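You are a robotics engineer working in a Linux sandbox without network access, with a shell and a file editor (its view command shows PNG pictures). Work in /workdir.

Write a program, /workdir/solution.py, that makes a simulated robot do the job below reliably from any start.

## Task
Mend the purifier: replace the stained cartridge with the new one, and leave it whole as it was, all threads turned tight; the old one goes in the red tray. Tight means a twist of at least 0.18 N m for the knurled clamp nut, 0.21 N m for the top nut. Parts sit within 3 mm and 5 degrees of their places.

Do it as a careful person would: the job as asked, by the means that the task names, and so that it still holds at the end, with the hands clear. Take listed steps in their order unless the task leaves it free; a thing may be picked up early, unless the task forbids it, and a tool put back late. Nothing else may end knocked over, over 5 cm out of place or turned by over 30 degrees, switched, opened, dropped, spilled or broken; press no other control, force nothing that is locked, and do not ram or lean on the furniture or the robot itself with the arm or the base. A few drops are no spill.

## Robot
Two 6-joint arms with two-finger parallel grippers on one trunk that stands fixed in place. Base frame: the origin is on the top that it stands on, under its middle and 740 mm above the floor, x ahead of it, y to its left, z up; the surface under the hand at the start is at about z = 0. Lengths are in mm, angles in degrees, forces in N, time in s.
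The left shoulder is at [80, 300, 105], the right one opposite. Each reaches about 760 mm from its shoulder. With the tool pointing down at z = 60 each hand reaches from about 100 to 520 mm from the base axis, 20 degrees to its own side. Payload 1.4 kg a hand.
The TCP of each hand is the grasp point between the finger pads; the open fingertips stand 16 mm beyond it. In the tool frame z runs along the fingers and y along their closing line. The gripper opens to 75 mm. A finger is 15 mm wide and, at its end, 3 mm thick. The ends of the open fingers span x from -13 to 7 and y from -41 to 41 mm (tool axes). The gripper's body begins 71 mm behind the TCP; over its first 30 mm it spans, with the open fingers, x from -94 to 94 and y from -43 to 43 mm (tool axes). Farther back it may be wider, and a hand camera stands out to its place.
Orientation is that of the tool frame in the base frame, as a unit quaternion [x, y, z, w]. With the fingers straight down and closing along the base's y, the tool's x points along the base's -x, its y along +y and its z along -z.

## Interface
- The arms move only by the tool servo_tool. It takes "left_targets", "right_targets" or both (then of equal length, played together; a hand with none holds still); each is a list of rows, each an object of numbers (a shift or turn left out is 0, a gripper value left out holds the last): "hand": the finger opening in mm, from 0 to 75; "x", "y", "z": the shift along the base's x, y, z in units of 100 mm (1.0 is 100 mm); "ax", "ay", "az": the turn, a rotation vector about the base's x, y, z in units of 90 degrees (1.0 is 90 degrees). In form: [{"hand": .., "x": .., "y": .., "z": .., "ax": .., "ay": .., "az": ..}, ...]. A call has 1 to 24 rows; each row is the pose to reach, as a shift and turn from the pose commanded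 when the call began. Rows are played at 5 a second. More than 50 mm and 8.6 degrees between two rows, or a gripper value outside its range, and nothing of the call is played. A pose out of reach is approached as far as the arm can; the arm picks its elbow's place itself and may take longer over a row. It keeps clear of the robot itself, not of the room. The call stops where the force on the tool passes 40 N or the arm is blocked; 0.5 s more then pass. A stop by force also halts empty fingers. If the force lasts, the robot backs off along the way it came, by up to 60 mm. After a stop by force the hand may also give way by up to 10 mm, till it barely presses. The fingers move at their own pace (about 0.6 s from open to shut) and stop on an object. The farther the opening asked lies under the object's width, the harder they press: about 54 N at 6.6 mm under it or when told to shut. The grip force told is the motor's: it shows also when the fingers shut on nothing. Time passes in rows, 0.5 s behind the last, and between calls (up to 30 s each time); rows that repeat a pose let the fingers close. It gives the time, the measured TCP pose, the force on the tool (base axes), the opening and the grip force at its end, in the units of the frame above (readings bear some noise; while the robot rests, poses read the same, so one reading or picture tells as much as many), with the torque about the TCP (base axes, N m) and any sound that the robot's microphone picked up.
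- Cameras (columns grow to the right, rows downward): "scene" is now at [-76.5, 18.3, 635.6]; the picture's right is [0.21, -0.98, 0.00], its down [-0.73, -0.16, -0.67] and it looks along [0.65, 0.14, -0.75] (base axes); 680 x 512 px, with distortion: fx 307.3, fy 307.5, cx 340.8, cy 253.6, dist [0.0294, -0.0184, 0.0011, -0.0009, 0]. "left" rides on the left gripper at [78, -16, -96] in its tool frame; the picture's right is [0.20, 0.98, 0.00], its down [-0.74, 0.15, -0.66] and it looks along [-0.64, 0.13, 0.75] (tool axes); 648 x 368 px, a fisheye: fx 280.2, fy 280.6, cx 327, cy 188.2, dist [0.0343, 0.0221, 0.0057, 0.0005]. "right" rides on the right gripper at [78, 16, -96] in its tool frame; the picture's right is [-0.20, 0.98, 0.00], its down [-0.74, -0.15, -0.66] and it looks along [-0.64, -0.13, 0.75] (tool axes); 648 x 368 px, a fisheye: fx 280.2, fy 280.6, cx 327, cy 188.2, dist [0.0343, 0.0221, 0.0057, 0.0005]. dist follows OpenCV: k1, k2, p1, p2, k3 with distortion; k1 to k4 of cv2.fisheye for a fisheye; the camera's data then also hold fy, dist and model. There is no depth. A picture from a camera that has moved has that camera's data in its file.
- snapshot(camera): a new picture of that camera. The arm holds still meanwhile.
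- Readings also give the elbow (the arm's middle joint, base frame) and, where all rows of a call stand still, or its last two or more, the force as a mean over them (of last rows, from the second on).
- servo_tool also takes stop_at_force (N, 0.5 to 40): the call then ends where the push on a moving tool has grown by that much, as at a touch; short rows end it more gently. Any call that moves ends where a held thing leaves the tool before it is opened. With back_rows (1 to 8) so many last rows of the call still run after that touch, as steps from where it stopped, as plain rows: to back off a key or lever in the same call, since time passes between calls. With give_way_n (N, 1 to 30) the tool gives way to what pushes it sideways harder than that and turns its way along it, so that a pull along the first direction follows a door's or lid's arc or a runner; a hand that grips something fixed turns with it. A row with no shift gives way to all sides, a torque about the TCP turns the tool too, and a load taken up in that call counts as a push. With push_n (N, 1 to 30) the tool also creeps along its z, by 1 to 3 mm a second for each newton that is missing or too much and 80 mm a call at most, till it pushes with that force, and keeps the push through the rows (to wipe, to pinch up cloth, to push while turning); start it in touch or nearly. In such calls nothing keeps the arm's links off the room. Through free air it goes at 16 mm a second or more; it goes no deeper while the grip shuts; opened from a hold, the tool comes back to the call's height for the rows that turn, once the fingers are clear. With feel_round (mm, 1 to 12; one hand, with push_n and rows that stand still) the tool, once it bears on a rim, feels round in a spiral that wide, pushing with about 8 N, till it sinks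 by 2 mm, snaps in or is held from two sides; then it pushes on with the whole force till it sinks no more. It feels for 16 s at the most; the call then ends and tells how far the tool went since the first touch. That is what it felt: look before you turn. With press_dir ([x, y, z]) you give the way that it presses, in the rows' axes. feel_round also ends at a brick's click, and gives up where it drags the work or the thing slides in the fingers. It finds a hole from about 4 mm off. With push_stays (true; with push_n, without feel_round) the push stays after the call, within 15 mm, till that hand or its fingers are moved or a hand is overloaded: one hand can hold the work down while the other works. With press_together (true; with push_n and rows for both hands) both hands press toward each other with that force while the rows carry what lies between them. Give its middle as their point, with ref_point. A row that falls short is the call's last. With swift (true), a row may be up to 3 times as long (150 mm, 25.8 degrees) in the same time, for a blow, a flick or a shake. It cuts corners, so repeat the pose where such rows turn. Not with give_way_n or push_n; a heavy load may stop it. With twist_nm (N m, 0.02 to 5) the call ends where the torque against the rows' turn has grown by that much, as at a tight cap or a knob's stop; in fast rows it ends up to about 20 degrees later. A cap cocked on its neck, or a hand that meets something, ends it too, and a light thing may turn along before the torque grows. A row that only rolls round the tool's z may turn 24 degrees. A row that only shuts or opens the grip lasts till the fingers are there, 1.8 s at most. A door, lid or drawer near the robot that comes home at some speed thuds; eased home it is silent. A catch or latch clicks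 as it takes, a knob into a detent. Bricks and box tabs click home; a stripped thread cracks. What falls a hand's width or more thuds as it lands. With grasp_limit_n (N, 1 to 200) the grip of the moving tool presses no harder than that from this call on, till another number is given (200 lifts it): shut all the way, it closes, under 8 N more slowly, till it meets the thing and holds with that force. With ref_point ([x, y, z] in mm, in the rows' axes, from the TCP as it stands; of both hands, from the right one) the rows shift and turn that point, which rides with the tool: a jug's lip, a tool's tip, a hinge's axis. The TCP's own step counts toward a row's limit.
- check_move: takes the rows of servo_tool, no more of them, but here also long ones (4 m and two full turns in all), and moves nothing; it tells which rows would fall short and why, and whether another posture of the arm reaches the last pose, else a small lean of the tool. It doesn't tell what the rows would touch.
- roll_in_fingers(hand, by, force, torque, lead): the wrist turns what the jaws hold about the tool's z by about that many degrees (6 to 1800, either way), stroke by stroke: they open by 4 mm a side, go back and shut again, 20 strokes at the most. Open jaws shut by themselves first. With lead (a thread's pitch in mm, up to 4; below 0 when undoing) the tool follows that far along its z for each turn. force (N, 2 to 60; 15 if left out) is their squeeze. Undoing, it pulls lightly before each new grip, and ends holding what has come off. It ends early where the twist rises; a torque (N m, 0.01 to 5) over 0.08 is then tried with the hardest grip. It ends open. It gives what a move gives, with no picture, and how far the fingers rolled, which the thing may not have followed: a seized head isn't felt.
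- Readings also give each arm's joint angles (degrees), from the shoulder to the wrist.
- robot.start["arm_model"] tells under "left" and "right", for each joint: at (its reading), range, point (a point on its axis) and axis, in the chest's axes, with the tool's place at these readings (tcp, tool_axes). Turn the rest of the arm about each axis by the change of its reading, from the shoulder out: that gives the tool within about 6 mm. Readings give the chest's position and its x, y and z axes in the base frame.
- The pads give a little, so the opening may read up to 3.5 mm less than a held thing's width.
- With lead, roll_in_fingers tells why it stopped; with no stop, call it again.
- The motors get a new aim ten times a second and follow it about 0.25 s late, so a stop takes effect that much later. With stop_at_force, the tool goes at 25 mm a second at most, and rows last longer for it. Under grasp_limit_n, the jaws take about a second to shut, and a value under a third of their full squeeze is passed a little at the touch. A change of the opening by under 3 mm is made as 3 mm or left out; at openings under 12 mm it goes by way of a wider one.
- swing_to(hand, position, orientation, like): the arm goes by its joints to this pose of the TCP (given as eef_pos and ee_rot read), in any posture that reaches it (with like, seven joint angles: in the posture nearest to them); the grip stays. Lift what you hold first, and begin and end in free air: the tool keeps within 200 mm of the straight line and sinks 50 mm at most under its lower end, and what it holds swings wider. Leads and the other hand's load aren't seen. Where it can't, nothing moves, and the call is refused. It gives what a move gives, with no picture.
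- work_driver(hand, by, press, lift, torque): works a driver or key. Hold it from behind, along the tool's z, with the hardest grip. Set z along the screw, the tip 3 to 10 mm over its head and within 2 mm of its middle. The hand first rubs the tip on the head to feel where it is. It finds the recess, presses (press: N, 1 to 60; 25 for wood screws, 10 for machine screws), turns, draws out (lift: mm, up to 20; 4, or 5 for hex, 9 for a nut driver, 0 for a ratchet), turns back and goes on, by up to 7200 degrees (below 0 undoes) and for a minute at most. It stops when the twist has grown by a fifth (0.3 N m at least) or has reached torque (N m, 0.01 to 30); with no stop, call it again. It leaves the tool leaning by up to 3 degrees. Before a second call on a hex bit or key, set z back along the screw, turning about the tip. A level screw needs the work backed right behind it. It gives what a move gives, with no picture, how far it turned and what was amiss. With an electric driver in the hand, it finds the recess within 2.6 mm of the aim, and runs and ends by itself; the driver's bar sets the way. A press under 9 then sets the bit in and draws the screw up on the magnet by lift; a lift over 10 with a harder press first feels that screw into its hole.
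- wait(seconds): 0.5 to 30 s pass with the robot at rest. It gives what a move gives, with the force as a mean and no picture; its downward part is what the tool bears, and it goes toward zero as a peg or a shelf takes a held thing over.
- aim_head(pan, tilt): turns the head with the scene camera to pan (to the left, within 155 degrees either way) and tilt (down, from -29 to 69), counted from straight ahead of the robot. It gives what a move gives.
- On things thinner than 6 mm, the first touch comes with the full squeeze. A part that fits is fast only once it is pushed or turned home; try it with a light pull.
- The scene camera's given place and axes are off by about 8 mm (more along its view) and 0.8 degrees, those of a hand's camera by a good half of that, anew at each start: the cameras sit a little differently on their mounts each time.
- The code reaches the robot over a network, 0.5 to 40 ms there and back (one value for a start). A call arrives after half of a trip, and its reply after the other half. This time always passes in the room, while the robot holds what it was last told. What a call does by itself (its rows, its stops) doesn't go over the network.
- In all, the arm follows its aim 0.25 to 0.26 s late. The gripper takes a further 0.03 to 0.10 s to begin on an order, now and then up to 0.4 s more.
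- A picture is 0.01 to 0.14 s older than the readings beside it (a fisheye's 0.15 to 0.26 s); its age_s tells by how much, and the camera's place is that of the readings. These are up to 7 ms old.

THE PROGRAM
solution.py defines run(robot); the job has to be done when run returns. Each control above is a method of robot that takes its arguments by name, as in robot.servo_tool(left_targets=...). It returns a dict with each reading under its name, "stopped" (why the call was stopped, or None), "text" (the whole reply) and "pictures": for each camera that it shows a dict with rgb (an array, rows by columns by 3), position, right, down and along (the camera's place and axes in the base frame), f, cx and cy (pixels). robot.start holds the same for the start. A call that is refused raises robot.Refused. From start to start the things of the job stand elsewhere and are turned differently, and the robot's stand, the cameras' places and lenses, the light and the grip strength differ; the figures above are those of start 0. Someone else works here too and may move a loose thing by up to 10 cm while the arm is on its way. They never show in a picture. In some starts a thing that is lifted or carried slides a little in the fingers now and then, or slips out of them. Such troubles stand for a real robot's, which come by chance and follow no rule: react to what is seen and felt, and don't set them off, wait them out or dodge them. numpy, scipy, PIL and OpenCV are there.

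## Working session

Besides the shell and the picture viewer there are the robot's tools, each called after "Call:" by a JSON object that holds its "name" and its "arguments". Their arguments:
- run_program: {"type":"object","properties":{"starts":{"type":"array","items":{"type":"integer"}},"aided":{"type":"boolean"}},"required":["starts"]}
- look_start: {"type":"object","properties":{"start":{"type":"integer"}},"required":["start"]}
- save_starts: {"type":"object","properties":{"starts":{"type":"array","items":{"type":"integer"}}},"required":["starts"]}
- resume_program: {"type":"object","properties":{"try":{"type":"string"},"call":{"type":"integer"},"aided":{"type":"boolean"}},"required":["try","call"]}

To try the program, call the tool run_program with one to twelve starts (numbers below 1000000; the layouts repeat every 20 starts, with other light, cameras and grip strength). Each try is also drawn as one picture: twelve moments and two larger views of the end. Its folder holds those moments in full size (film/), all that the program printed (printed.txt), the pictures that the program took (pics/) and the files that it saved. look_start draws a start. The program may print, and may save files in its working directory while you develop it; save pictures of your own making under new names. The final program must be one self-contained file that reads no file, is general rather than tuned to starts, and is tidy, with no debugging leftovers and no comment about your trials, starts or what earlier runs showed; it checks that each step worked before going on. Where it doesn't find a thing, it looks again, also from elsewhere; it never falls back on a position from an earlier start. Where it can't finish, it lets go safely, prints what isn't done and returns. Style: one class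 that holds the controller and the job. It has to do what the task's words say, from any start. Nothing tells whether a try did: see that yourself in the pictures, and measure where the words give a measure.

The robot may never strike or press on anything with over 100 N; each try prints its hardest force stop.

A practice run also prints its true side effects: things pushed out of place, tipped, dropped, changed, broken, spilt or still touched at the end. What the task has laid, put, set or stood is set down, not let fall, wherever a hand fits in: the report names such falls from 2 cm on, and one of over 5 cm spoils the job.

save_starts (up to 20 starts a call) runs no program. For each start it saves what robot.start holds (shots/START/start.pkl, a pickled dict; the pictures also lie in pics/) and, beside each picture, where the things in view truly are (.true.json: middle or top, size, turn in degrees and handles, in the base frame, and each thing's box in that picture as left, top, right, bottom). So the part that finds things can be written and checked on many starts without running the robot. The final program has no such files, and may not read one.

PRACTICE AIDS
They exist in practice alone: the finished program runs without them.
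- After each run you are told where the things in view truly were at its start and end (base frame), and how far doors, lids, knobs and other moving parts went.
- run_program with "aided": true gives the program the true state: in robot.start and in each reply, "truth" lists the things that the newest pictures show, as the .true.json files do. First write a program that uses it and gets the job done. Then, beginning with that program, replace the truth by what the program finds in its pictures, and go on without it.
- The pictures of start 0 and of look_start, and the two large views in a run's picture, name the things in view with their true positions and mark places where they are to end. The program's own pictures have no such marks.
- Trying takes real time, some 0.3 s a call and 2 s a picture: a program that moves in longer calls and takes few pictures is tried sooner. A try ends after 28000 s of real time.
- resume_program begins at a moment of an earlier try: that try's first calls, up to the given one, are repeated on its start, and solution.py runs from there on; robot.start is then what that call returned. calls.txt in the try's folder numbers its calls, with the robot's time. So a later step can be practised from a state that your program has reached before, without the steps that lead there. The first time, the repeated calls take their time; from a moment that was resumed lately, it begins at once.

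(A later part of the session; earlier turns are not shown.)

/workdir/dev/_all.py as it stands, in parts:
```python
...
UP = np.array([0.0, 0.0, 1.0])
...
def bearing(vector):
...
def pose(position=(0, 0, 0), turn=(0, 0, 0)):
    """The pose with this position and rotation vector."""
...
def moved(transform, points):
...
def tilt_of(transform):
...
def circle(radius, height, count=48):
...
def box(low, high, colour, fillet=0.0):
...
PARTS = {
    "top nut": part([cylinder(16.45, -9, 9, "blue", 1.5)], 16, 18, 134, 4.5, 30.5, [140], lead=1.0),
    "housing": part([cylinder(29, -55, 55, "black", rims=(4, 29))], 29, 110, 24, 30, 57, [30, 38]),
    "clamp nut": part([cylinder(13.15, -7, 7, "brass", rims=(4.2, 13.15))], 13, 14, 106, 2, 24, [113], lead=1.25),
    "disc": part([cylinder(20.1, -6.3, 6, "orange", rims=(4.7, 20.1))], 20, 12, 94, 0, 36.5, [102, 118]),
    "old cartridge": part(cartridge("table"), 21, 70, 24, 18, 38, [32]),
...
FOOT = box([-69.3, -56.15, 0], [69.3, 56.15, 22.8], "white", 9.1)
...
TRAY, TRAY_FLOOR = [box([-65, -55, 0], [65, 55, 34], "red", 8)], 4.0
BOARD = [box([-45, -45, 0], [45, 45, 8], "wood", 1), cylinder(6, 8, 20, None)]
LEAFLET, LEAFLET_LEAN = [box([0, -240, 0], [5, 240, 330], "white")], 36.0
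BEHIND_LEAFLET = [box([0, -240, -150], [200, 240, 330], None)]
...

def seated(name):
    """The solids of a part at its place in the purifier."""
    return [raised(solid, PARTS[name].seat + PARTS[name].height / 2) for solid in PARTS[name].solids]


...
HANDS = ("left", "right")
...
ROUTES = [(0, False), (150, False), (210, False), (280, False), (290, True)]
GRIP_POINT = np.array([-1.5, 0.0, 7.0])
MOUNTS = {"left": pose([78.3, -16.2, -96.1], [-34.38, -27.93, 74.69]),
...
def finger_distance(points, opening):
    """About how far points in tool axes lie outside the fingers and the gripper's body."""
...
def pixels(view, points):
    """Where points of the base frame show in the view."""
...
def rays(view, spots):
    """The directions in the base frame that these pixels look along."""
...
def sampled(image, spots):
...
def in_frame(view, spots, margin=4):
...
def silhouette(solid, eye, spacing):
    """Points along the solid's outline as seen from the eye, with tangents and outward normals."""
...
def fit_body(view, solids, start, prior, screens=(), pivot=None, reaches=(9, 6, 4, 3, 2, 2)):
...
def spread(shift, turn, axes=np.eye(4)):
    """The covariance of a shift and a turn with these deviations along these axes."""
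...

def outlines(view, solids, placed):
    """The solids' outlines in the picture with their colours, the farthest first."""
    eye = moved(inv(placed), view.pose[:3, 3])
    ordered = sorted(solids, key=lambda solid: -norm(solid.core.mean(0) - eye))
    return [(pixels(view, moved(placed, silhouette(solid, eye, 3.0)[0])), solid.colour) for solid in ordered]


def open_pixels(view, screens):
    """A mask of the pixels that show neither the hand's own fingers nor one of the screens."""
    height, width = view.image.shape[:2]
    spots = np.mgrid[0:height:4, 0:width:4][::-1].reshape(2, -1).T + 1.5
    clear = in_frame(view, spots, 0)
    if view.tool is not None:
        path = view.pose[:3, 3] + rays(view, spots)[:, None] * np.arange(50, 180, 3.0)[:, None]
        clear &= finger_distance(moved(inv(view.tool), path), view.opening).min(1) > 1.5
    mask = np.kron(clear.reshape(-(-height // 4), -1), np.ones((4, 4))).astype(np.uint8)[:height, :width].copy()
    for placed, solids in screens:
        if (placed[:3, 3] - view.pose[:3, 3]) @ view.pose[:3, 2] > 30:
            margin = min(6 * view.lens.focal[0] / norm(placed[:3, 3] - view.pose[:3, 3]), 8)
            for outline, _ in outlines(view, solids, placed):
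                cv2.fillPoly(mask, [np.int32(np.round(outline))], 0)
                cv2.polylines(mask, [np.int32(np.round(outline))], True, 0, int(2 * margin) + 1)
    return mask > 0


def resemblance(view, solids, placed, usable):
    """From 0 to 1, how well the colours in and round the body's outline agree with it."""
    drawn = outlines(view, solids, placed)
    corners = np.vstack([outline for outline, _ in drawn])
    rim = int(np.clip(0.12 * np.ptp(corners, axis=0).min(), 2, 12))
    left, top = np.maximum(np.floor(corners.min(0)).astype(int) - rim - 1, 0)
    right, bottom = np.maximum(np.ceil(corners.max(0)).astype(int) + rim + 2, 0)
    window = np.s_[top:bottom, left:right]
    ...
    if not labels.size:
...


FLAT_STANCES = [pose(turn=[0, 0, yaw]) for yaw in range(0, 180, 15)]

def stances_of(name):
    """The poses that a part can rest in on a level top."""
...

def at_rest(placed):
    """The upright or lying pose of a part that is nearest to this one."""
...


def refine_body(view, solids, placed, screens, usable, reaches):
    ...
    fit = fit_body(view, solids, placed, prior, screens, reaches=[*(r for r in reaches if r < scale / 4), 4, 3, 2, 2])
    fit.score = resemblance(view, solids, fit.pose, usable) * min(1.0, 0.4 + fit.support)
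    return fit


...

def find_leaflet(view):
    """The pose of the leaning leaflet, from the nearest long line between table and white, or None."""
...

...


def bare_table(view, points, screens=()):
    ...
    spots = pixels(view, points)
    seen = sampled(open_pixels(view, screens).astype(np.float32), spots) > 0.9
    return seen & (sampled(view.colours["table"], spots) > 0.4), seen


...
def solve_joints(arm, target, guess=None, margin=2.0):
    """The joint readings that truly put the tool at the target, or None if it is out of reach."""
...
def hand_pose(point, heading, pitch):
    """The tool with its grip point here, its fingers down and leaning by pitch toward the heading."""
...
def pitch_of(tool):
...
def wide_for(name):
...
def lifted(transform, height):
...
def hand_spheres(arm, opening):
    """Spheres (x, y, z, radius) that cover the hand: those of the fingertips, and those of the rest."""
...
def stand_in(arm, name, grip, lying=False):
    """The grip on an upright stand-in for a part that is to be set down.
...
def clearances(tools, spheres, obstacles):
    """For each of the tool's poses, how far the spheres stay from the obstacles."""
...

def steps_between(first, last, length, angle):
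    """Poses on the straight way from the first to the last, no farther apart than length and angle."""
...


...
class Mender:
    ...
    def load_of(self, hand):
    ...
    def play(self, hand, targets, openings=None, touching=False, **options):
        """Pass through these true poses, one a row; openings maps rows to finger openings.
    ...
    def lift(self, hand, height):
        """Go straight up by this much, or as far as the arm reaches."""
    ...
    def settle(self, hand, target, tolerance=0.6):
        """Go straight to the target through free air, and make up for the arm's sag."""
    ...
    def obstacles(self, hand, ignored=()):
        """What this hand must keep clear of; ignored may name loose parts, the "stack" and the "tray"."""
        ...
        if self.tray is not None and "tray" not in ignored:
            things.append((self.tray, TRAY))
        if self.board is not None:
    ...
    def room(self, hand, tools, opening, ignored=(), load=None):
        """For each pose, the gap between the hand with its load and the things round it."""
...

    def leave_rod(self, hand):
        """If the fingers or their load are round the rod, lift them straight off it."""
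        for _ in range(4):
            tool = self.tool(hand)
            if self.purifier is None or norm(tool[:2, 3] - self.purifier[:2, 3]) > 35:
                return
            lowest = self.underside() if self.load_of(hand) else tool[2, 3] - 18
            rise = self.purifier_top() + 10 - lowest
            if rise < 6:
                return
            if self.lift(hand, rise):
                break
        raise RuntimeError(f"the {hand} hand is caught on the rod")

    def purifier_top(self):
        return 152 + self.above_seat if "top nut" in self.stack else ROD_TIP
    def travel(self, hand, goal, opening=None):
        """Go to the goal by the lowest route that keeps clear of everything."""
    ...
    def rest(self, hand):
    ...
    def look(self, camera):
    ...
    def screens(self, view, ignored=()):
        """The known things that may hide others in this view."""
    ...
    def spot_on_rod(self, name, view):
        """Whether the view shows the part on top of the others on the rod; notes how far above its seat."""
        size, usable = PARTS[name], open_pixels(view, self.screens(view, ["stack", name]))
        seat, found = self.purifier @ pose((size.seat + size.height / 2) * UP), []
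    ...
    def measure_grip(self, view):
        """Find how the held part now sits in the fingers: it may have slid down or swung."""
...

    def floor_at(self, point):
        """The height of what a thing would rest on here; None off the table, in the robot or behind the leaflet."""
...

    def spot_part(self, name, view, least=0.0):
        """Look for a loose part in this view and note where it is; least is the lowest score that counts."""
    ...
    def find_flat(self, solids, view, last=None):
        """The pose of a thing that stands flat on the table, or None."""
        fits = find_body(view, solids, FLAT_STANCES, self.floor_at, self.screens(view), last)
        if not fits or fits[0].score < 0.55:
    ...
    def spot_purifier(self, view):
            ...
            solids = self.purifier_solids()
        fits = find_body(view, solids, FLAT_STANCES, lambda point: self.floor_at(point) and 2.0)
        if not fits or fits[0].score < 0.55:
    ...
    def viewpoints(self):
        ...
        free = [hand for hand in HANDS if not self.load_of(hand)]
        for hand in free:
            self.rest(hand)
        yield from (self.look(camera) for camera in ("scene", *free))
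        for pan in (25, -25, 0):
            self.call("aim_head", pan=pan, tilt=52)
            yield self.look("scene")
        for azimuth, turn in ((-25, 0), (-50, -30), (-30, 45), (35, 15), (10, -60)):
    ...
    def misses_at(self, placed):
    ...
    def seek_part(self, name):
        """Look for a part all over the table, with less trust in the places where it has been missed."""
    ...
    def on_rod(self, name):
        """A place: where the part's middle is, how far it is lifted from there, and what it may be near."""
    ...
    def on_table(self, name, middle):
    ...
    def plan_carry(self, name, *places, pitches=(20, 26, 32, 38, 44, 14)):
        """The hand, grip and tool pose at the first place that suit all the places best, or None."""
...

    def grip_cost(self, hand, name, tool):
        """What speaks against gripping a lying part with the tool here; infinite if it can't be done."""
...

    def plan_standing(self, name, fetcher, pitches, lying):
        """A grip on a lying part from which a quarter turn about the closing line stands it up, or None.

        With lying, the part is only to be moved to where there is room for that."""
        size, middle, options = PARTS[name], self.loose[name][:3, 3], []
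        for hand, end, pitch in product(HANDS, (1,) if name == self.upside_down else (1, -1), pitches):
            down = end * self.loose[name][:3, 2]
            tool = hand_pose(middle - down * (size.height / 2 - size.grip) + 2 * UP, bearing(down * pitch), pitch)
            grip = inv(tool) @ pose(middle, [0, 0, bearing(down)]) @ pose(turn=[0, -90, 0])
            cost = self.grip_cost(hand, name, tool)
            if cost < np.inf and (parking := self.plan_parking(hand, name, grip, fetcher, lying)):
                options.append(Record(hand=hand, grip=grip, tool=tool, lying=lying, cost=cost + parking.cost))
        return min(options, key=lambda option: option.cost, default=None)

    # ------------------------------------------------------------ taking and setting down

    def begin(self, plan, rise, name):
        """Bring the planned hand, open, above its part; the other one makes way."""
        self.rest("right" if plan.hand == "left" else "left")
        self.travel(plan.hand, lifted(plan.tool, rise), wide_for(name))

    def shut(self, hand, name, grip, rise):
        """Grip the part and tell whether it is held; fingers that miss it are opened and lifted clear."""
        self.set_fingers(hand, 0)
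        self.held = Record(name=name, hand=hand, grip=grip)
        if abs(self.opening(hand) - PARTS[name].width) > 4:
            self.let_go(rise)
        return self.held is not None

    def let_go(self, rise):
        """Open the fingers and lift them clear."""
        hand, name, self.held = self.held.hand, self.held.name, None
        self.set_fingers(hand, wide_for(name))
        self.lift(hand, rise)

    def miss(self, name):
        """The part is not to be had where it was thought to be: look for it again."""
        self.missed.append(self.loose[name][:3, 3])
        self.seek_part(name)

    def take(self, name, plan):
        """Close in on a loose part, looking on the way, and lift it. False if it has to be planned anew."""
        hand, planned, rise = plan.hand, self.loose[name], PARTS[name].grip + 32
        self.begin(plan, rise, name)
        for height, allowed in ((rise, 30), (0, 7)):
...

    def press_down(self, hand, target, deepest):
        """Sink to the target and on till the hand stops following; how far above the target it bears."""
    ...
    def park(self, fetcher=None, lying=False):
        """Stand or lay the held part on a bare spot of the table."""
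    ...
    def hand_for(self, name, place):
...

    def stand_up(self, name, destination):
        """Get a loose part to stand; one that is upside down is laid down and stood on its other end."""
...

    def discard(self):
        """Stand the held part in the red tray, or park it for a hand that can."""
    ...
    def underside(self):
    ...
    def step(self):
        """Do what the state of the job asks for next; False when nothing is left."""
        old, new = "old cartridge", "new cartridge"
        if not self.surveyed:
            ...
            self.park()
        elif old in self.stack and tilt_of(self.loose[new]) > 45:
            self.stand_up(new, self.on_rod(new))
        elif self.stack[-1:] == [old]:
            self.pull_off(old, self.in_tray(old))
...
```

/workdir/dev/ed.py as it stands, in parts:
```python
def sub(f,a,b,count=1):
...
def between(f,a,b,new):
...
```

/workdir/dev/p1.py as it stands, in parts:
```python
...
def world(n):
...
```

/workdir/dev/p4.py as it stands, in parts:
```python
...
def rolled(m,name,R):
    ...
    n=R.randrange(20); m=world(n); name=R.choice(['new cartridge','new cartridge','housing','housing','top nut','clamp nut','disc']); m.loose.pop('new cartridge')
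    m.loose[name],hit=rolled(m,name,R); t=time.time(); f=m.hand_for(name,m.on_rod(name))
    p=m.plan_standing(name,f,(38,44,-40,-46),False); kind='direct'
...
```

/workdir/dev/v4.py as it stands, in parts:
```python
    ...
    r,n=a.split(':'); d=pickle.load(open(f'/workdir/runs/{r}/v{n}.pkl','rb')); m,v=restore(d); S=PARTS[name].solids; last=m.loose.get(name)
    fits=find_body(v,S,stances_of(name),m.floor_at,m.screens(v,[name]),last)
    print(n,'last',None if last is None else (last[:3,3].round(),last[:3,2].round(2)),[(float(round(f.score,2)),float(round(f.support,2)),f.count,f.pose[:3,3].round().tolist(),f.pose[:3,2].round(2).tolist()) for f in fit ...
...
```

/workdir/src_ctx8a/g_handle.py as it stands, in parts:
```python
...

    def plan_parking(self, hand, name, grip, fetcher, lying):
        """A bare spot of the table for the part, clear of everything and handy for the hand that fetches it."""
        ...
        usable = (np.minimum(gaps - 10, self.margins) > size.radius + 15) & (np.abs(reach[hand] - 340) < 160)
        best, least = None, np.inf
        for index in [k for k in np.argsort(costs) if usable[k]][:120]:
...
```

```bash
cd /workdir/dev; cat ed.py; cat > e1.py <<'E'
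from ed import *
between(D,'def outlines(','def resemblance(','''def outlines(view, solids, placed):
    """The solids, the farthest first, each with its outline in the picture."""
    eye = moved(inv(placed), view.pose[:3, 3])
    ordered = sorted(solids, key=lambda solid: -norm(solid.core.mean(0) - eye))
    return [(solid, pixels(view, moved(placed, silhouette(solid, eye, 3.0)[0]))) for solid in ordered]


def cover_map(view, screens):
    """For each pixel, the height of the tallest screen that it shows: 0 for none, 255 for the hand's fingers.

    A screen can hide only such things as reach down below its top."""
    height, width = view.image.shape[:2]
    spots = np.mgrid[0:height:4, 0:width:4][::-1].reshape(2, -1).T + 1.5
    clear = in_frame(view, spots, 0)
    if view.tool is not None:
        path = view.pose[:3, 3] + rays(view, spots)[:, None] * np.arange(50, 180, 3.0)[:, None]
        clear &= finger_distance(moved(inv(view.tool), path), view.opening).min(1) > 1.5
    cover = np.kron(~clear.reshape(-(-height // 4), -1), np.full((4, 4), 255, np.uint8))[:height, :width]
    for placed, solids in screens:
        if (placed[:3, 3] - view.pose[:3, 3]) @ view.pose[:3, 2] > 30:
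            margin = min(6 * view.lens.focal[0] / norm(placed[:3, 3] - view.pose[:3, 3]), 8)
            for solid, outline in outlines(view, solids, placed):
                patch, corners = np.zeros((height, width), np.uint8), [np.int32(np.round(outline))]
                top = np.clip(moved(placed, solid.core)[:, 2].max() + solid.fillet, 10, 255)
                cv2.fillPoly(patch, corners, top)
                cv2.polylines(patch, corners, True, top, int(2 * margin) + 1)
                cover = np.maximum(cover, patch)
    return cover


''')
between(D,'def resemblance(','FLAT_STANCES','''def resemblance(view, solids, placed, cover):
    """From 0 to 1, how well the colours in and round the body's outline agree with it."""
    drawn = outlines(view, solids, placed)
    corners = np.vstack([outline for _, outline in drawn])
    rim = int(np.clip(0.12 * np.ptp(corners, axis=0).min(), 2, 12))
    left, top = np.maximum(np.floor(corners.min(0)).astype(int) - rim - 1, 0)
    right, bottom = np.maximum(np.ceil(corners.max(0)).astype(int) + rim + 2, 0)
    window = np.s_[top:bottom, left:right]
    usable = cover[window] < max(0, min(moved(placed, solid.core)[:, 2].min() for solid in solids)) + 5
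    labels = np.zeros(usable.shape, np.uint8)
    if not labels.size:
        return 0.0
    for label, (_, outline) in enumerate(drawn, 1):
        cv2.fillPoly(labels, [np.int32((outline - [left, top]) * 16)], label, shift=4)
    scores, areas = [], []
    for label, (solid, _) in enumerate(drawn, 1):
        inside = (labels == label) & usable
        if solid.colour and inside.sum() > 5:
            around = cv2.dilate(inside.astype(np.uint8), np.ones((2 * rim + 1,) * 2)) > 0
            around &= (labels == 0) & usable
            likeness = view.colours[solid.colour][window]
            spill = likeness[around].mean() if around.any() and solid.colour != "table" else 0.0
            scores.append(likeness[inside].mean() * (1 - 0.8 * spill))
            areas.append(inside.sum())
    whole = cv2.contourArea(cv2.convexHull(corners.astype(np.float32)))
    return np.average(scores, weights=np.sqrt(areas)) * min(1.0, 1.8 * sum(areas) / whole) if scores else 0.0


''')
between(D,'def at_rest(','def find_leaflet(','''def at_rest(placed, may_lean=False):
    """The upright or lying pose of a part that is nearest to this one."""
    tilt = tilt_of(placed)
    if abs(tilt - 90) > 45:
        return pose(placed[:3, 3])
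    return pose(placed[:3, 3], [0, 0, bearing(placed[:3, 2])]) @ pose(turn=[0, tilt if may_lean else 90, 0])


def refine_body(view, solids, placed, screens, cover, reaches, leaning=False):
    """Fit a resting body from a guess of its pose, and score the fit from 0 to 1."""
    size = np.ptp(np.vstack([solid.core for solid in solids]), axis=0).max()
    scale = size * view.lens.focal[0] / norm(placed[:3, 3] - view.pose[:3, 3])
    prior = spread([15, 15, 8], 12) if leaning else spread([15, 15, 0.5 if view.tool is None else 4], [0.7, 0.7, 12])
    fit = fit_body(view, solids, placed, prior, screens, reaches=[*(r for r in reaches if r < scale / 4), 4, 3, 2, 2])
    fit.score = resemblance(view, solids, fit.pose, cover) * min(1.0, 0.4 + fit.support)
    return fit


def guess_poses(view, solids, stances, floor, cover):
    """Poses on a floor that put the body's first solid at a patch of its colour, each with its resemblance."""
    eye, key, guesses = view.pose[:3, 3], solids[0], []
    mask = ((view.colours[key.colour] > 0.45) & (cover < floor.height + 5)).astype(np.uint8)
    _, _, sizes, middles = cv2.connectedComponentsWithStats(cv2.morphologyEx(mask, cv2.MORPH_OPEN, np.ones((2, 2))))
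    for area, ray in zip(sizes[1:, cv2.CC_STAT_AREA], rays(view, middles)[1:]):
        trials = []
        for stance in stances if ray[2] < -0.2 else []:
            middle = moved(stance, key.core.mean(0))
            distance = (middle[2] + floor.height - eye[2]) / ray[2]
            filled = area / (np.ptp(key.core, axis=0).max() * view.lens.focal[0] / distance) ** 2
            if distance > 0 and 0.06 < filled < 3 and floor.bears(eye + ray * distance):
                placed = pose(eye + ray * distance - middle) @ stance
                trials.append((resemblance(view, solids, placed, cover), placed))
        trials.sort(key=lambda trial: -trial[0])
        guesses += trials[:2] + [trial for trial in trials[2:] if trial[1][2, 2] > 0.9][:1]
    return guesses


def find_body(view, solids, stances, floors, screens=(), last=None, may_lean=False):
    """Fit the body at its last place, or else wherever it may rest on one of the floors; the fits, best first."""
    cover = cover_map(view, screens)
    for reaches in ((12, 9, 6), (24, 12, 9, 6)) if last is not None else ():
        fit = refine_body(view, solids, last, screens, cover, reaches)
        if fit.support > 0.75 and fit.count > 25 and fit.score > 0.1:
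            fit.score = 1.0
            return [fit]
    guesses = [] if last is None else [(resemblance(view, solids, last, cover), last)]
    guesses += [guess for floor in floors for guess in guess_poses(view, solids, stances, floor, cover)]
    guesses.sort(key=lambda guess: -guess[0])
    fits = [refine_body(view, solids, placed, screens, cover, (16, 12, 9, 6)) for score, placed in guesses[:5]
            if score > 0.15]
    fits.sort(key=lambda fit: -fit.score)
    for level in [fit for fit in fits[:3] if may_lean and fit.support < 0.7]:
        fit = refine_body(view, solids, level.pose, screens, cover, (12, 12, 9, 9, 6, 6), leaning=True)
        fits += [fit] if fit.support > level.support + 0.12 else []
    return sorted(fits, key=lambda fit: -fit.score)


''')
sub(D,'sampled(open_pixels(view, screens).astype(np.float32), spots) > 0.9','sampled(np.float32(cover_map(view, screens) == 0), spots) > 0.9')
sub(F,'size, usable = PARTS[name], open_pixels(','size, cover = PARTS[name], cover_map(')
sub(F,'fit.pose, usable)','fit.pose, cover)')
between(F,'    def floor_at(','    def spot_part(','''    def over_table(self, point):
        """Whether a thing could be here: not off the table, in the robot or behind the leaflet."""
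        point = point * [1, 1, 0]
        posts = [np.zeros(3), *(arm.base for arm in self.arms.values())]
        if not (-120 < point[0] < 660 and abs(point[1]) < 700) or norm(posts - point, axis=1).min() < 55:
            return False
        return self.leaflet is None or BEHIND_LEAFLET[0].distance(moved(inv(self.leaflet), point)) > -10

    def floors(self, name=None):
        """What things may rest on: the table; for a part also the foot, and for a small one the stack."""
        floors, to_purifier = [Record(height=2.0, bears=self.over_table)], name and inv(self.purifier)
        if name:
            floors.append(Record(height=23.0, bears=lambda point: FOOT.distance(
                moved(to_purifier, [*point[:2], 11])) < 5))
        if name and self.stack and PARTS[name].height < 20:
            top = PARTS[self.stack[-1]]
            floors.append(Record(height=top.seat + top.height + 3, bears=lambda point: norm(
                moved(to_purifier, point)[:2]) < top.radius + 5))
        return floors

    def part_fits(self, name, view):
        """The poses that a loose part may have in this view, each with its score."""
        size, last = PARTS[name], self.loose.get(name)
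        fits = find_body(view, size.solids, stances_of(name), self.floors(name), self.screens(view, [name]), last, True)
        for fit in fits:
            reversed_ends = last is not None and fit.pose[:3, 2] @ last[:3, 2] < 0
            fit.pose = at_rest(fit.pose @ pose(turn=[180 * reversed_ends, 0, 0]), abs(fit.pose[2, 2]) > 0.1)
            if last is not None and norm(fit.pose[:3, 3] - last[:3, 3]) < 12 and tilt_of(inv(last) @ fit.pose) < 45:
                fit.score += 0.15
            elif size.height < 2 * size.radius and tilt_of(fit.pose) > 45:
                fit.score *= 0.8
        return [fit for fit in fits if fit.support > 0.55 and fit.score > 0.45]

''')
sub(F,'FLAT_STANCES, self.floor_at, self.screens','FLAT_STANCES, self.floors(), self.screens')
sub(F,'FLAT_STANCES, lambda point: self.floor_at(point) and 2.0)','FLAT_STANCES, self.floors())')
E
python e1.py; sed -i 's/m.floor_at,m.screens(v,\[name\]),last)/m.floors(name),m.screens(v,[name]),last,True)/' v4.py
python v4.py housing 027_start60:402 027_start60:409 027_start60:424 027_start60:432 027_start60:437 027_start60:439; cp ../pics/a.png ../pics/b.png
python v4.py "top nut" 027_start60:70 027_start60:73 027_start60:83 027_start66:74 027_start66:77 027_start66:93; python -c "
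import cv2,numpy as np
cv2.imwrite('/workdir/pics/a.png',np.vstack([cv2.imread('/workdir/pics/b.png'),cv2.imread('/workdir/pics/a.png')]))"
```

```text
def sub(f,a,b,count=1):
    s=open(f).read(); assert s.count(a)>=1,(f,a); open(f,'w').write(s.replace(a,b,count))
def between(f,a,b,new):
    s=open(f).read(); i=s.index(a); j=s.index(b,i) if b else len(s); open(f,'w').write(s[:i]+new+s[j:])
A,B,C,D,E,F,G,H,I=['/workdir/src/'+n+'.py' for n in 'a_head b_things c_vision d_find e_arm f_class g_handle h_rod i_job'.split()]
X='/workdir/dev/dbg.py'
402 last (array([160.,   1.,  57.]), array([0., 0., 1.])) [(0.8, 0.65, 152, [160.0, 1.0, 58.0], [0.01, 0.0, 1.0]), (0.79, 0.65, 153, [160.0, 1.0, 58.0], [0.01, 0.0, 1.0]), (0.27, 0.35, 31, [69.0, -197.0, 31.0], [-0.07, -1.0, -0.0])]
409 last None [(0.8, 0.74, 88, [214.0, 45.0, 44.0], [0.82, 0.5, 0.27]), (0.8, 0.77, 93, [214.0, 45.0, 44.0], [-0.82, -0.5, -0.28]), (0.78, 0.55, 33, [70.0, -227.0, 63.0], [0.2, -0.31, 0.93])]
424 last (array([216.,  37.,  31.]), array([-0.95, -0.3 ,  0.  ])) [(0.87, 0.68, 153, [213.0, 42.0, 43.0], [-0.83, -0.53, -0.18]), (0.86, 0.68, 152, [213.0, 42.0, 43.0], [-0.83, -0.53, -0.18]), (0.86, 0.69, 155, [213.0, 42.0, 43.0], [0.83, 0.53, 0.17])]
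432 last (array([216.,  37.,  31.]), array([-0.95, -0.3 ,  0.  ])) [(0.83, 0.82, 72, [216.0, 44.0, 37.0], [0.78, 0.53, 0.33]), (0.82, 0.8, 71, [216.0, 44.0, 37.0], [-0.79, -0.53, -0.3]), (0.76, 0.52, 45, [220.0, 44.0, 31.0], [-0.85, -0.52, -0.0])]
437 last (array([223.,  45.,  31.]), array([-0.86, -0.51,  0.  ])) [(0.85, 0.68, 129, [214.0, 45.0, 46.0], [-0.82, -0.52, -0.24]), (0.85, 0.66, 127, [214.0, 45.0, 46.0], [-0.82, -0.52, -0.24]), (0.79, 0.53, 102, [214.0, 45.0, 46.0], [0.82, 0.51, 0.25])]
439 last (array([223.,  45.,  31.]), array([-0.86, -0.51,  0.  ])) [(0.87, 0.82, 116, [213.0, 44.0, 44.0], [-0.82, -0.52, -0.24]), (0.86, 0.82, 116, [213.0, 44.0, 44.0], [0.82, 0.52, 0.24]), (0.73, 0.65, 87, [219.0, 49.0, 46.0], [-0.82, -0.52, -0.23])]
70 last None [(0.92, 0.98, 61, [264.0, 121.0, 149.0], [-0.31, -0.2, 0.93]), (0.92, 0.77, 48, [264.0, 122.0, 148.0], [0.58, -0.74, -0.33]), (0.92, 0.76, 47, [264.0, 122.0, 148.0], [-0.58, 0.74, 0.34])]
73 last None [(0.71, 1.0, 18, [264.0, 121.0, 146.0], [0.0, -0.0, 1.0]), (0.56, 1.0, 19, [259.0, 120.0, 153.0], [0.52, 0.85, -0.0]), (0.54, 1.0, 19, [259.0, 119.0, 153.0], [-0.52, -0.85, 0.0])]
83 last None [(0.94, 0.81, 29, [265.0, 121.0, 146.0], [0.99, -0.1, -0.04]), (0.94, 0.83, 29, [264.0, 121.0, 146.0], [-0.99, 0.11, 0.01]), (0.93, 0.66, 25, [263.0, 122.0, 147.0], [-1.0, -0.01, -0.0])]
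74 last None [(0.87, 0.97, 60, [196.0, 111.0, 149.0], [-0.36, -0.25, 0.9]), (0.85, 0.66, 41, [193.0, 113.0, 151.0], [1.0, -0.04, -0.0]), (0.85, 0.68, 42, [193.0, 113.0, 151.0], [-1.0, 0.04, 0.0])]
77 last None [(0.68, 1.0, 20, [196.0, 111.0, 146.0], [0.0, -0.0, 1.0]), (0.57, 1.0, 20, [192.0, 109.0, 153.0], [0.89, 0.45, -0.0]), (0.55, 0.95, 19, [192.0, 109.0, 153.0], [-0.72, -0.69, 0.0])]
93 last None [(0.89, 0.98, 61, [195.0, 112.0, 149.0], [-0.34, -0.24, 0.91]), (0.86, 0.62, 36, [195.0, 112.0, 148.0], [-0.76, 0.65, 0.0]), (0.66, 0.39, 24, [197.0, 107.0, 144.0], [-0.0, -0.0, 1.0])]
```

View /workdir/pics/a.png

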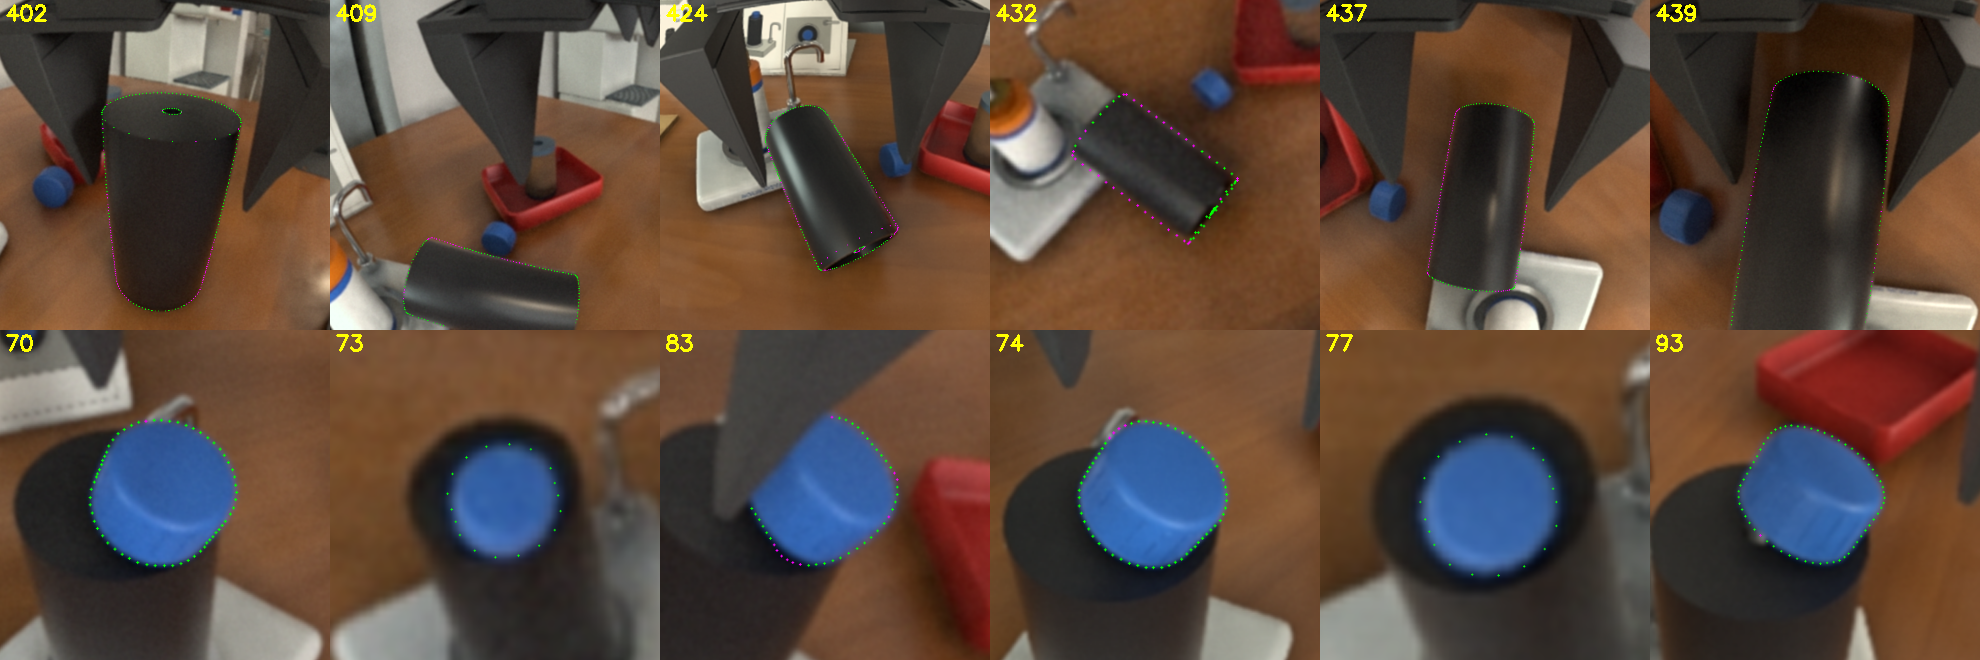

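```bash
cd /workdir/dev; cat > e2.py <<'E'
from ed import *
sub(D,'fits += [fit] if fit.support > level.support + 0.12 else []','fits += [fit] if fit.support > max(0.63, level.support + 0.12) else []')
sub(B,'''BOARD = [''','''TRAY_WALLS = [box([x0, y0, 0], [x1, y1, 32], None)
              for x0, y0, x1, y1 in ((-65, -55, -60, 55), (60, -55, 65, 55), (-65, -55, 65, -50), (-65, 50, 65, 55))]
BOARD = [''')
sub(F,'things.append((self.tray, TRAY))','things.append((self.tray, TRAY_WALLS))')
between(F,'    def leave_rod(','    def purifier_top(','''    def leave_rod(self, hand):
        """If the fingers or their load are round the rod, lift them straight off it."""
        for slack in (6, 6, 6, 9 if self.load_of(hand) else 25):
            tool = self.tool(hand)
            if self.purifier is None or norm(tool[:2, 3] - self.purifier[:2, 3]) > 35:
                return
            lowest = self.underside() if self.load_of(hand) else tool[2, 3] - 18
            rise = self.purifier_top() + 10 - lowest
            if rise < slack:
                return
            if self.lift(hand, rise):
                break
        raise RuntimeError(f"the {hand} hand is caught on the rod")

''')
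sub(F,'''            for hand in free:
                self.travel(hand, self.lookout(hand, azimuth, turn), 75)
''','''            for hand in free:
                lookout = self.lookout(hand, azimuth, turn)
                if solve_joints(self.arms[hand], lookout) is None:
                    continue
                self.travel(hand, lookout, 75)
''')
between(G,'    def plan_parking(','        best, least = None','''    def crowding(self, hand, name, spots):
        """How cramped each spot of the table is for the part, how awkward for the hand, and the gap round it."""
        gaps = clearances([pose(spot + 15 * UP) for spot in spots], np.zeros((1, 4)), self.obstacles(hand, [name]))
        awkward = np.maximum(0, np.abs(norm(spots - self.arms[hand].base, axis=1) - 310) - 40) / 8
        return np.maximum(0, 100 + PARTS[name].radius - gaps) / 6, awkward, gaps

    def plan_parking(self, hand, name, grip, fetcher, lying):
        """A bare spot of the table for the part, clear of everything and handy for the hand that fetches it."""
        size, spots, grip = PARTS[name], self.spots, stand_in(self.arms[hand], name, grip, lying)
        cramped, awkward, gaps = self.crowding(hand, name, spots)
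        costs = cramped + awkward + (fetcher != hand) * self.crowding(fetcher, name, spots)[1]
        costs += np.maximum(0, 55 - self.margins) / 2 + norm(spots - self.purifier[:3, 3], axis=1) / 70
        usable = (np.minimum(gaps - 10, self.margins) > size.radius + 15) & (awkward < 18)
''')
E
python e2.py; sed -n '/def plan_parking/,/return best/p' ../src/g_handle.py
```

```text
    def plan_parking(self, hand, name, grip, fetcher, lying):
        """A bare spot of the table for the part, clear of everything and handy for the hand that fetches it."""
        size, spots, grip = PARTS[name], self.spots, stand_in(self.arms[hand], name, grip, lying)
        cramped, awkward, gaps = self.crowding(hand, name, spots)
        costs = cramped + awkward + (fetcher != hand) * self.crowding(fetcher, name, spots)[1]
        costs += np.maximum(0, 55 - self.margins) / 2 + norm(spots - self.purifier[:3, 3], axis=1) / 70
        usable = (np.minimum(gaps - 10, self.margins) > size.radius + 15) & (awkward < 18)
        best, least = None, np.inf
        for index in [k for k in np.argsort(costs) if usable[k]][:120]:
            if least < costs[index] + 2:
                break
            place = self.on_table(name, spots[index] + size.height / 2 * UP)
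            plan = self.plan_place(hand, name, grip, place)
            if plan and lying:
                later = hand_pose(spots[index] + (size.radius + 2) * UP, heading_of(plan.tool), 38)
                plan.cost += self.grip_cost(hand, name, later)
            if plan and plan.cost + costs[index] < least:
                least = plan.cost + costs[index]
                best = Record(place=place, tool=plan.tool, cost=least)
        return best
```

```bash
cd /workdir/dev; cat > e3.py <<'E'
from ed import *
sub(G,'''        usable = (np.minimum(gaps - 10, self.margins) > size.radius + 15) & (awkward < 18)
''','''        usable = np.minimum(gaps - 10, self.margins) > size.radius + 15
        usable &= np.abs(norm(spots - self.arms[hand].base, axis=1) - 340) < 160
''')
between(G,'    def plan_standing(','    def shut(','''    def plan_standing(self, name, fetcher, pitches, lying):
        """A grip on a lying part from which a quarter turn about the closing line stands it up, or None.

        With lying, the part is only to be moved to where there is room for that."""
        size, placed, options = PARTS[name], self.loose[name], []
        for hand, turn, pitch in product(HANDS, (180,) if name == self.upside_down else (180, 0), pitches):
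            gripped = placed @ pose(turn=[0, turn, 0])
            point = moved(gripped, (size.height / 2 - size.grip) * UP) + 2 * UP
            tool = hand_pose(point, bearing(-pitch * gripped[:3, 2]), pitch)
            grip, cost = inv(tool) @ gripped, self.grip_cost(hand, name, tool)
            if cost < np.inf and (parking := self.plan_parking(hand, name, grip, fetcher, lying)):
                options.append(Record(hand=hand, grip=grip, tool=tool, lying=lying, cost=cost + parking.cost))
        return min(options, key=lambda option: option.cost, default=None)

    def push_ways(self, name):
        """The ways in which a loose part has room to be pushed; those to the best places first."""
        placed, obstacles = self.loose[name], self.obstacles("left", [name]) + self.obstacles("right", [name])
        count = 4 if tilt_of(placed) > 45 else 12
        ways = moved(pose(turn=[0, 0, bearing(placed[:3, 2])]), circle(1, 0, count))
        ends = placed[:3, 3] * [1, 1, 0] + PUSH * ways
        costs = np.min([sum(self.crowding(hand, name, ends)[:2]) for hand in HANDS], 0)
        for way in ways[np.argsort(costs)]:
            path = [pose(length * way) @ placed for length in np.linspace(0, PUSH, 5)]
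            gaps = clearances(path, np.pad(skin_of(name), [(0, 0), (0, 1)]), obstacles)
            if gaps.min() > min(gaps[0], 5) - 4:
                yield way

    def plan_push(self, name):
        """How the shut fingers can get behind a loose part, as low as may be, and push it; or None."""
        placed, heights = self.loose[name], moved(self.loose[name], skin_of(name))[:, 2]
        levels = np.arange(heights.min() + 11, min(heights.min() + 50, heights.max() + 1), 6)
        for way, height in product(self.push_ways(name), levels):
            options = []
            for hand, heading, pitch in product(HANDS, range(0, 360, 30), (20, 38, 0, -25)):
                tool = hand_pose([*placed[:2, 3], height], heading, pitch)
                if solve_joints(self.arms[hand], tool) is not None:
                    tool = backed_off(self.arms[hand], tool, way, (placed, PARTS[name].solids))
                    path = [pose(length * way) @ tool for length in (0, PUSH / 2, PUSH + 7)]
                    cost = sum(self.grip_cost(hand, name, step, 0) for step in path)
                    options += [Record(hand=hand, tool=tool, way=way, cost=cost)] if cost < np.inf else []
            if options:
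                return min(options, key=lambda option: option.cost)
        return None

    # ------------------------------------------------------------ taking and setting down

    def begin(self, plan, rise, opening):
        """Bring the planned hand above its part; the other one makes way."""
        self.rest("right" if plan.hand == "left" else "left")
        self.travel(plan.hand, lifted(plan.tool, rise), opening)

''')
between(G,'    def grip_cost(','    def crowding(','''    def grip_cost(self, hand, name, tool, opening):
        """What speaks against lowering the tool to here, at a loose part; infinite if it can't be done."""
        joints = solve_joints(self.arms[hand], tool, margin=4)
        if joints is None or solve_joints(self.arms[hand], lifted(tool, 70), joints) is None:
            return np.inf
        gap = self.room(hand, [lifted(tool, rise) for rise in (0, 25, 50)], opening, [name]).min()
        return max(0, 30 - gap) ** 2 / 40 + np.abs(joints[4:] - [90, 0]).sum() / 30 if gap > 3 else np.inf

''')
sub(G,'self.grip_cost(hand, name, later)','self.grip_cost(hand, name, later, wide_for(name))')
sub(G,'self.grip_cost(hand, name, tool)','self.grip_cost(hand, name, tool, wide_for(name))')
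sub(H,'self.begin(plan, rise, name)','self.begin(plan, rise, wide_for(name))')
between(G,'    def take(','    def press_down(','''    def close_in(self, name, plan, opening):
        """Bring the hand down to a loose part, looking on the way. False if it has to be planned anew."""
        hand, planned, rise = plan.hand, self.loose[name], PARTS[name].grip + 32
        self.begin(plan, rise, opening)
        for height, allowed in ((rise, 30), (0, 7)):
            before = self.loose[name]
            if not self.spot_part(name, self.look(hand)) and height and not self.misses_at(before):
                self.miss(name)
                return False
            change, target = inv(before) @ self.loose[name], self.loose[name] @ inv(planned) @ plan.tool
            blocked = height and self.room(hand, [target], opening, [name])[0] < 0
            if blocked or norm(change[:3, 3]) > allowed or tilt_of(change) > 15:
                self.lift(hand, rise - height)
                return False
            if height:
                self.settle(hand, lifted(target, height), 2.0)
            self.settle(hand, target, 2.0 if height else 0.8)
        return True

    def take(self, name, plan):
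        """Grip a loose part and lift it. False if it has to be planned anew."""
        hand, rise = plan.hand, PARTS[name].grip + 32
        if not self.close_in(name, plan, wide_for(name)):
            return False
        if not self.shut(hand, name, plan.grip, rise):
            self.miss(name)
            return False
        del self.loose[name]
        self.missed = []
        self.lift(hand, rise)
        self.measure_grip(self.look(hand))
        return True

    def push(self, name):
        """Push a loose part that can't be gripped to where it has more room, and see where it comes to rest."""
        plan = self.plan_push(name)
        if plan is None:
            self.miss(name)
        elif self.close_in(name, plan, 0):
            hand, start = plan.hand, self.tool(plan.hand)
            self.play(hand, [pose(length * plan.way) @ start for length in (*range(4, PUSH + 8, 4), PUSH - 8)])
            self.loose[name] = pose(PUSH * plan.way) @ self.loose[name]
            self.lift(hand, 70)
            if not self.spot_part(name, self.look(hand)):
                self.seek_part(name)

''')
between(G,'    def stand_up(','    def discard(','''    def astray(self, name):
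        """Whether a loose part lies on its side, or stands on or against the purifier."""
        return tilt_of(self.loose[name]) > 45 or self.off_foot(self.loose[name][:3, 3]) < PARTS[name].radius + 5

    def stand_up(self, name, destination):
        """Get a loose part to stand free; one that is upside down is laid down and stood on its other end."""
        for _ in range(10):
            if not self.astray(name) and name != self.upside_down:
                return
            source, fetcher = self.on_table(name, self.loose[name][:3, 3]), self.hand_for(name, destination)
            lying = tilt_of(self.loose[name]) > 45
            laying = name == self.upside_down and not lying
            if lying:
                plan = self.plan_standing(name, fetcher, (38, 44, -40, -46), False)
                plan = plan or self.plan_standing(name, fetcher, (20, 5, -20), True)
            else:
                plan = self.plan_carry(name, source, pitches=(48, 38, 32) if laying else ANY_PITCH)
            if plan is None:
                self.push(name)
            elif self.take(name, plan):
                self.upside_down = name if laying else None
                self.park(fetcher, plan.lying if lying else laying)
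        raise RuntimeError(f"the {name} could not be stood up")

    def pick_up(self, name, destination):
        """Get a loose part upright into a hand that can take it to the destination."""
        for _ in range(8):
            self.stand_up(name, destination)
            source = self.on_table(name, self.loose[name][:3, 3])
            direct = self.plan_carry(name, source, destination)
            plan = direct or self.plan_carry(name, source, pitches=ANY_PITCH)
            if plan is None:
                self.push(name)
            elif self.take(name, plan):
                if direct:
                    return
                self.park(self.hand_for(name, destination))
        raise RuntimeError(f"the {name} could not be picked up")

''')
sub(B,'GRIP_POINT = ','''ANY_PITCH = (20, 32, 44, 50, 5, -20, -40)
# How far a part is pushed that can't be gripped where it is.
PUSH = 45
GRIP_POINT = ''')
sub(B,'''def seated(''','''def skin_of(name):
    """Points all over a part's round side."""
    size = PARTS[name]
    return np.vstack([circle(size.radius, height, 16) for height in np.linspace(-0.5, 0.5, 7) * size.height])


def seated(''')
sub(E,'''def steps_between(''','''def backed_off(arm, tool, way, thing):
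    """The tool drawn back against the way till, with its fingers shut, it can be lowered beside the thing."""
    spheres = np.vstack(hand_spheres(arm, 0))
    swept = np.vstack([spheres + np.r_[rise * tool[2, :3], 0] for rise in range(0, 41, 8)])
    tools = [pose(-back * way) @ tool for back in range(0, 130, 2)]
    touching = np.flatnonzero(clearances(tools[:-1], swept, [thing]) < 3)
    return tools[touching.max(initial=-1) + 1]


def steps_between(''')
between(F,'    def floors(','    def part_fits(','''    def off_foot(self, point):
        """How far the point is beside the purifier's foot; negative if it is over it."""
        return FOOT.distance(moved(inv(self.purifier), [*point[:2], 11]))

    def floors(self, name=None):
        """What things may rest on: the table; for a part also the foot, and for a small one the stack."""
        floors = [Record(height=2, bears=self.over_table)]
        if name:
            floors.append(Record(height=23, bears=lambda point: self.off_foot(point) < 5))
        if name and self.stack and PARTS[name].height < 20:
            top = PARTS[self.stack[-1]]
            floors.append(Record(height=top.seat + top.height + 3,
                                 bears=lambda point: norm(point[:2] - self.purifier[:2, 3]) < top.radius + 5))
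        return floors

''')
sub(I,'''        elif old in self.stack and tilt_of(self.loose[new]) > 45:
            self.stand_up(new, self.on_rod(new))
''','''        elif stray := next((name for name in self.loose if name != old and self.astray(name)), None):
            self.stand_up(stray, self.on_rod(stray))
''')
sub(I,'old, new = "old cartridge", "new cartridge"','old = "old cartridge"')
E
python e3.py; python - <<'E'
import re
s=open('/workdir/dev/p4.py').read()
s=s[:s.index("    m.loose[name],hit=rolled")]+'''    m.loose[name],hit=rolled(m,name,R); t=time.time(); f=m.hand_for(name,m.on_rod(name)); P=m.loose[name]; tr=[]
    for k in range(5):
        p=m.plan_standing(name,f,(38,44,-40,-46),False); kind='direct'
        if not p: p=m.plan_standing(name,f,(20,5,-20),True); kind='carry' if p else 'NONE'
        if p: break
        q=m.plan_push(name)
        if not q: break
        tr.append(f"{'axial' if abs(q.way@P[:3,2])>.7 else 'roll'} {q.hand[0]} z{moved(q.tool,GRIP_POINT)[2]:.0f} p{pitch_of(q.tool):.0f} c{q.cost:.0f}"); m.loose[name]=pose(PUSH*q.way)@m.loose[name]
    res.setdefault((kind,len(tr)),[]).append(name)
    if kind=='NONE' or tr: print(n,name,hit,P[:3,3].round(),round(bearing(P[:3,2])),kind,tr,f'{time.time()-t:.1f}s',flush=True)
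  print({k:len(v) for k,v in res.items()})
'''
open('/workdir/dev/p4.py','w').write(s)
E
timeout 550 python p4.py 1 100
```

```text
16 housing False [ 320. -240.   29.] 149 carry ['axial r z11 p-25 c41'] 1.3s
19 top nut False [275. -89.  16.] -104 direct ['roll l z17 p38 c44'] 6.2s
19 top nut True [506. 173.  16.] -75 direct ['roll l z29 p20 c21'] 9.3s
17 clamp nut True [274. 137.  13.] -52 NONE [] 8.2s
2 top nut True [ 267. -119.   16.] 167 NONE [] 14.1s
18 housing True [ 362. -208.   29.] -165 direct ['roll r z11 p20 c31'] 2.3s
0 disc True [66. 27. 20.] 87 NONE [] 7.5s
6 housing False [274. -77.  29.] 160 carry ['roll l z11 p38 c37', 'axial r z11 p38 c12'] 2.6s
11 top nut True [130.  -8.  16.] 43 direct ['roll l z29 p0 c31'] 8.4s
4 housing True [79. -5. 29.] 81 NONE ['axial l z11 p-25 c38', 'axial l z11 p-25 c3', 'axial l z11 p-25 c38', 'axial l z11 p-25 c3', 'axial l z11 p-25 c38'] 41.9s
18 top nut True [ 344. -237.   16.] 157 direct ['axial r z11 p0 c35', 'roll r z11 p0 c29'] 11.0s
6 new cartridge False [280. -66.  21.] 176 direct ['axial r z11 p20 c7'] 5.1s
12 disc True [265. -16.  20.] 33 direct ['axial r z11 p-25 c48'] 10.0s
1 top nut True [435. 183.  16.] -52 direct ['roll l z29 p20 c16'] 5.7s
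1 top nut True [ 309. -270.   16.] 79 NONE [] 9.8s
11 disc True [447. 138.  20.] -70 direct ['roll l z35 p20 c14'] 13.7s
13 top nut False [413. 146.  16.] -58 direct ['roll l z23 p20 c20'] 4.2s
13 top nut True [ 338. -200.   16.] 47 carry ['roll r z17 p0 c34'] 5.6s
2 top nut True [268.  -7.  16.] 13 NONE [] 5.5s
19 top nut False [130.  -4.  16.] 50 NONE [] 8.6s
6 clamp nut True [206.  26.  13.] 18 carry ['axial r z23 p38 c30', 'axial l z11 p0 c28', 'roll r z11 p-25 c36'] 10.9s
11 new cartridge False [  43. -143.   21.] 118 direct ['roll l z11 p20 c7', 'roll l z11 p0 c6'] 3.9s
{('direct', 0): 50, ('carry', 1): 2, ('carry', 0): 28, ('direct', 1): 9, ('NONE', 0): 6, ('carry', 2): 1, ('NONE', 5): 1, ('direct', 2): 2, ('carry', 3): 1}
```

```bash
cd /workdir/dev; cat > e4.py <<'E'
from ed import *
sub(G,'def grip_cost(self, hand, name, tool, opening):','def grip_cost(self, hand, name, tool, opening, least=3):')
sub(G,'/ 30 if gap > 3 else np.inf','/ 30 if gap > least else np.inf')
sub(G,'''for hand in HANDS], 0)
''','''for hand in HANDS], 0)
        costs += [10 * self.misses_at(pose(end)) for end in ends]
''')
sub(G,'def plan_push(self, name):','def plan_push(self, name, least):')
sub(G,'self.grip_cost(hand, name, step, 0)','self.grip_cost(hand, name, step, 0, least)')
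sub(G,'plan = self.plan_push(name)','plan = self.plan_push(name, 3) or self.plan_push(name, -2)')
sub(G,'''            self.loose[name] = pose(PUSH''','''            self.missed.append(self.loose[name][:3, 3])
            self.loose[name] = pose(PUSH''')
sub(G,'[name])[0] < 0','[name])[0] < -4')
E
python e4.py; sed -i 's/q=m.plan_push(name)/q=m.plan_push(name,3) or m.plan_push(name,-2); m.missed.append(m.loose[name][:3,3])/' p4.py; timeout 570 python p4.py 1 100 | grep "NONE\|^{"
```

```text
0 disc True [66. 27. 20.] 87 NONE [] 15.7s
4 housing True [79. -5. 29.] 81 NONE ['axial l z11 p-25 c38', 'axial l z11 p-25 c3', 'axial r z11 p-25 c18', 'axial l z11 p-25 c10', 'axial l z11 p-25 c38'] 42.6s
19 top nut False [130.  -4.  16.] 50 NONE ['roll l z11 p0 c40'] 28.1s
{('direct', 0): 50, ('carry', 1): 2, ('carry', 0): 28, ('direct', 1): 12, ('NONE', 0): 1, ('carry', 2): 2, ('NONE', 5): 1, ('direct', 2): 2, ('NONE', 1): 1, ('carry', 3): 1}
```

```bash
cd /workdir/runs; ls 027_start60 | grep -v "^v\|^state" ; ls 027_start60/film | head -20; cd ../dev; python - <<'E'
from p1 import *
m=world(4); name='housing'; m.loose={}
for y in (-5,40,85,130):
    m.loose[name]=pose([79,y,29],[0,0,81])@pose(turn=[0,90,0]); size=PARTS[name]; placed=m.loose[name]; out=[]
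    for hand,turn,pitch in product(HANDS,(180,0),(38,-40,20,5,-20)):
        gripped = placed @ pose(turn=[0, turn, 0]); point = moved(gripped, (size.height / 2 - size.grip) * UP) + 2 * UP
        tool = hand_pose(point, bearing(-pitch * gripped[:3, 2]), pitch); j=solve_joints(m.arms[hand],tool,margin=4)
        if j is not None: out.append((hand[0],turn,pitch,round(m.room(hand,[tool],75,[name])[0])))
    print(y,out)
E
```

```text
calls.txt
film
film.png
log.txt
pics
printed.txt
solution.py
00_0s.png
01_39s.png
02_84s.png
03_131s.png
04_186s.png
05_241s.png
06_377s.png
07_471s.png
08_588s.png
09_699s.png
10_722s.png
11_761s.png
-5 [('l', 0, 38, -27), ('l', 0, 20, -36), ('l', 0, 5, -35), ('r', 180, 38, -33), ('r', 180, 20, -32), ('r', 180, 5, -35)]
40 [('l', 180, -20, -43), ('l', 0, 38, -26), ('l', 0, 20, -25), ('l', 0, 5, -40), ('r', 180, 38, -43), ('r', 180, 20, -41), ('r', 180, 5, -41)]
85 [('l', 180, -20, -49), ('l', 0, 38, -64), ('l', 0, 20, -24), ('l', 0, 5, -10), ('r', 180, 38, -49), ('r', 180, 20, -32), ('r', 180, 5, -27)]
130 [('l', 180, -20, -50), ('l', 0, 38, -64), ('l', 0, -40, -63), ('l', 0, 20, -49), ('l', 0, 5, -32), ('r', 180, 38, -35), ('r', 180, 20, -39), ('r', 180, 5, -34)]
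```

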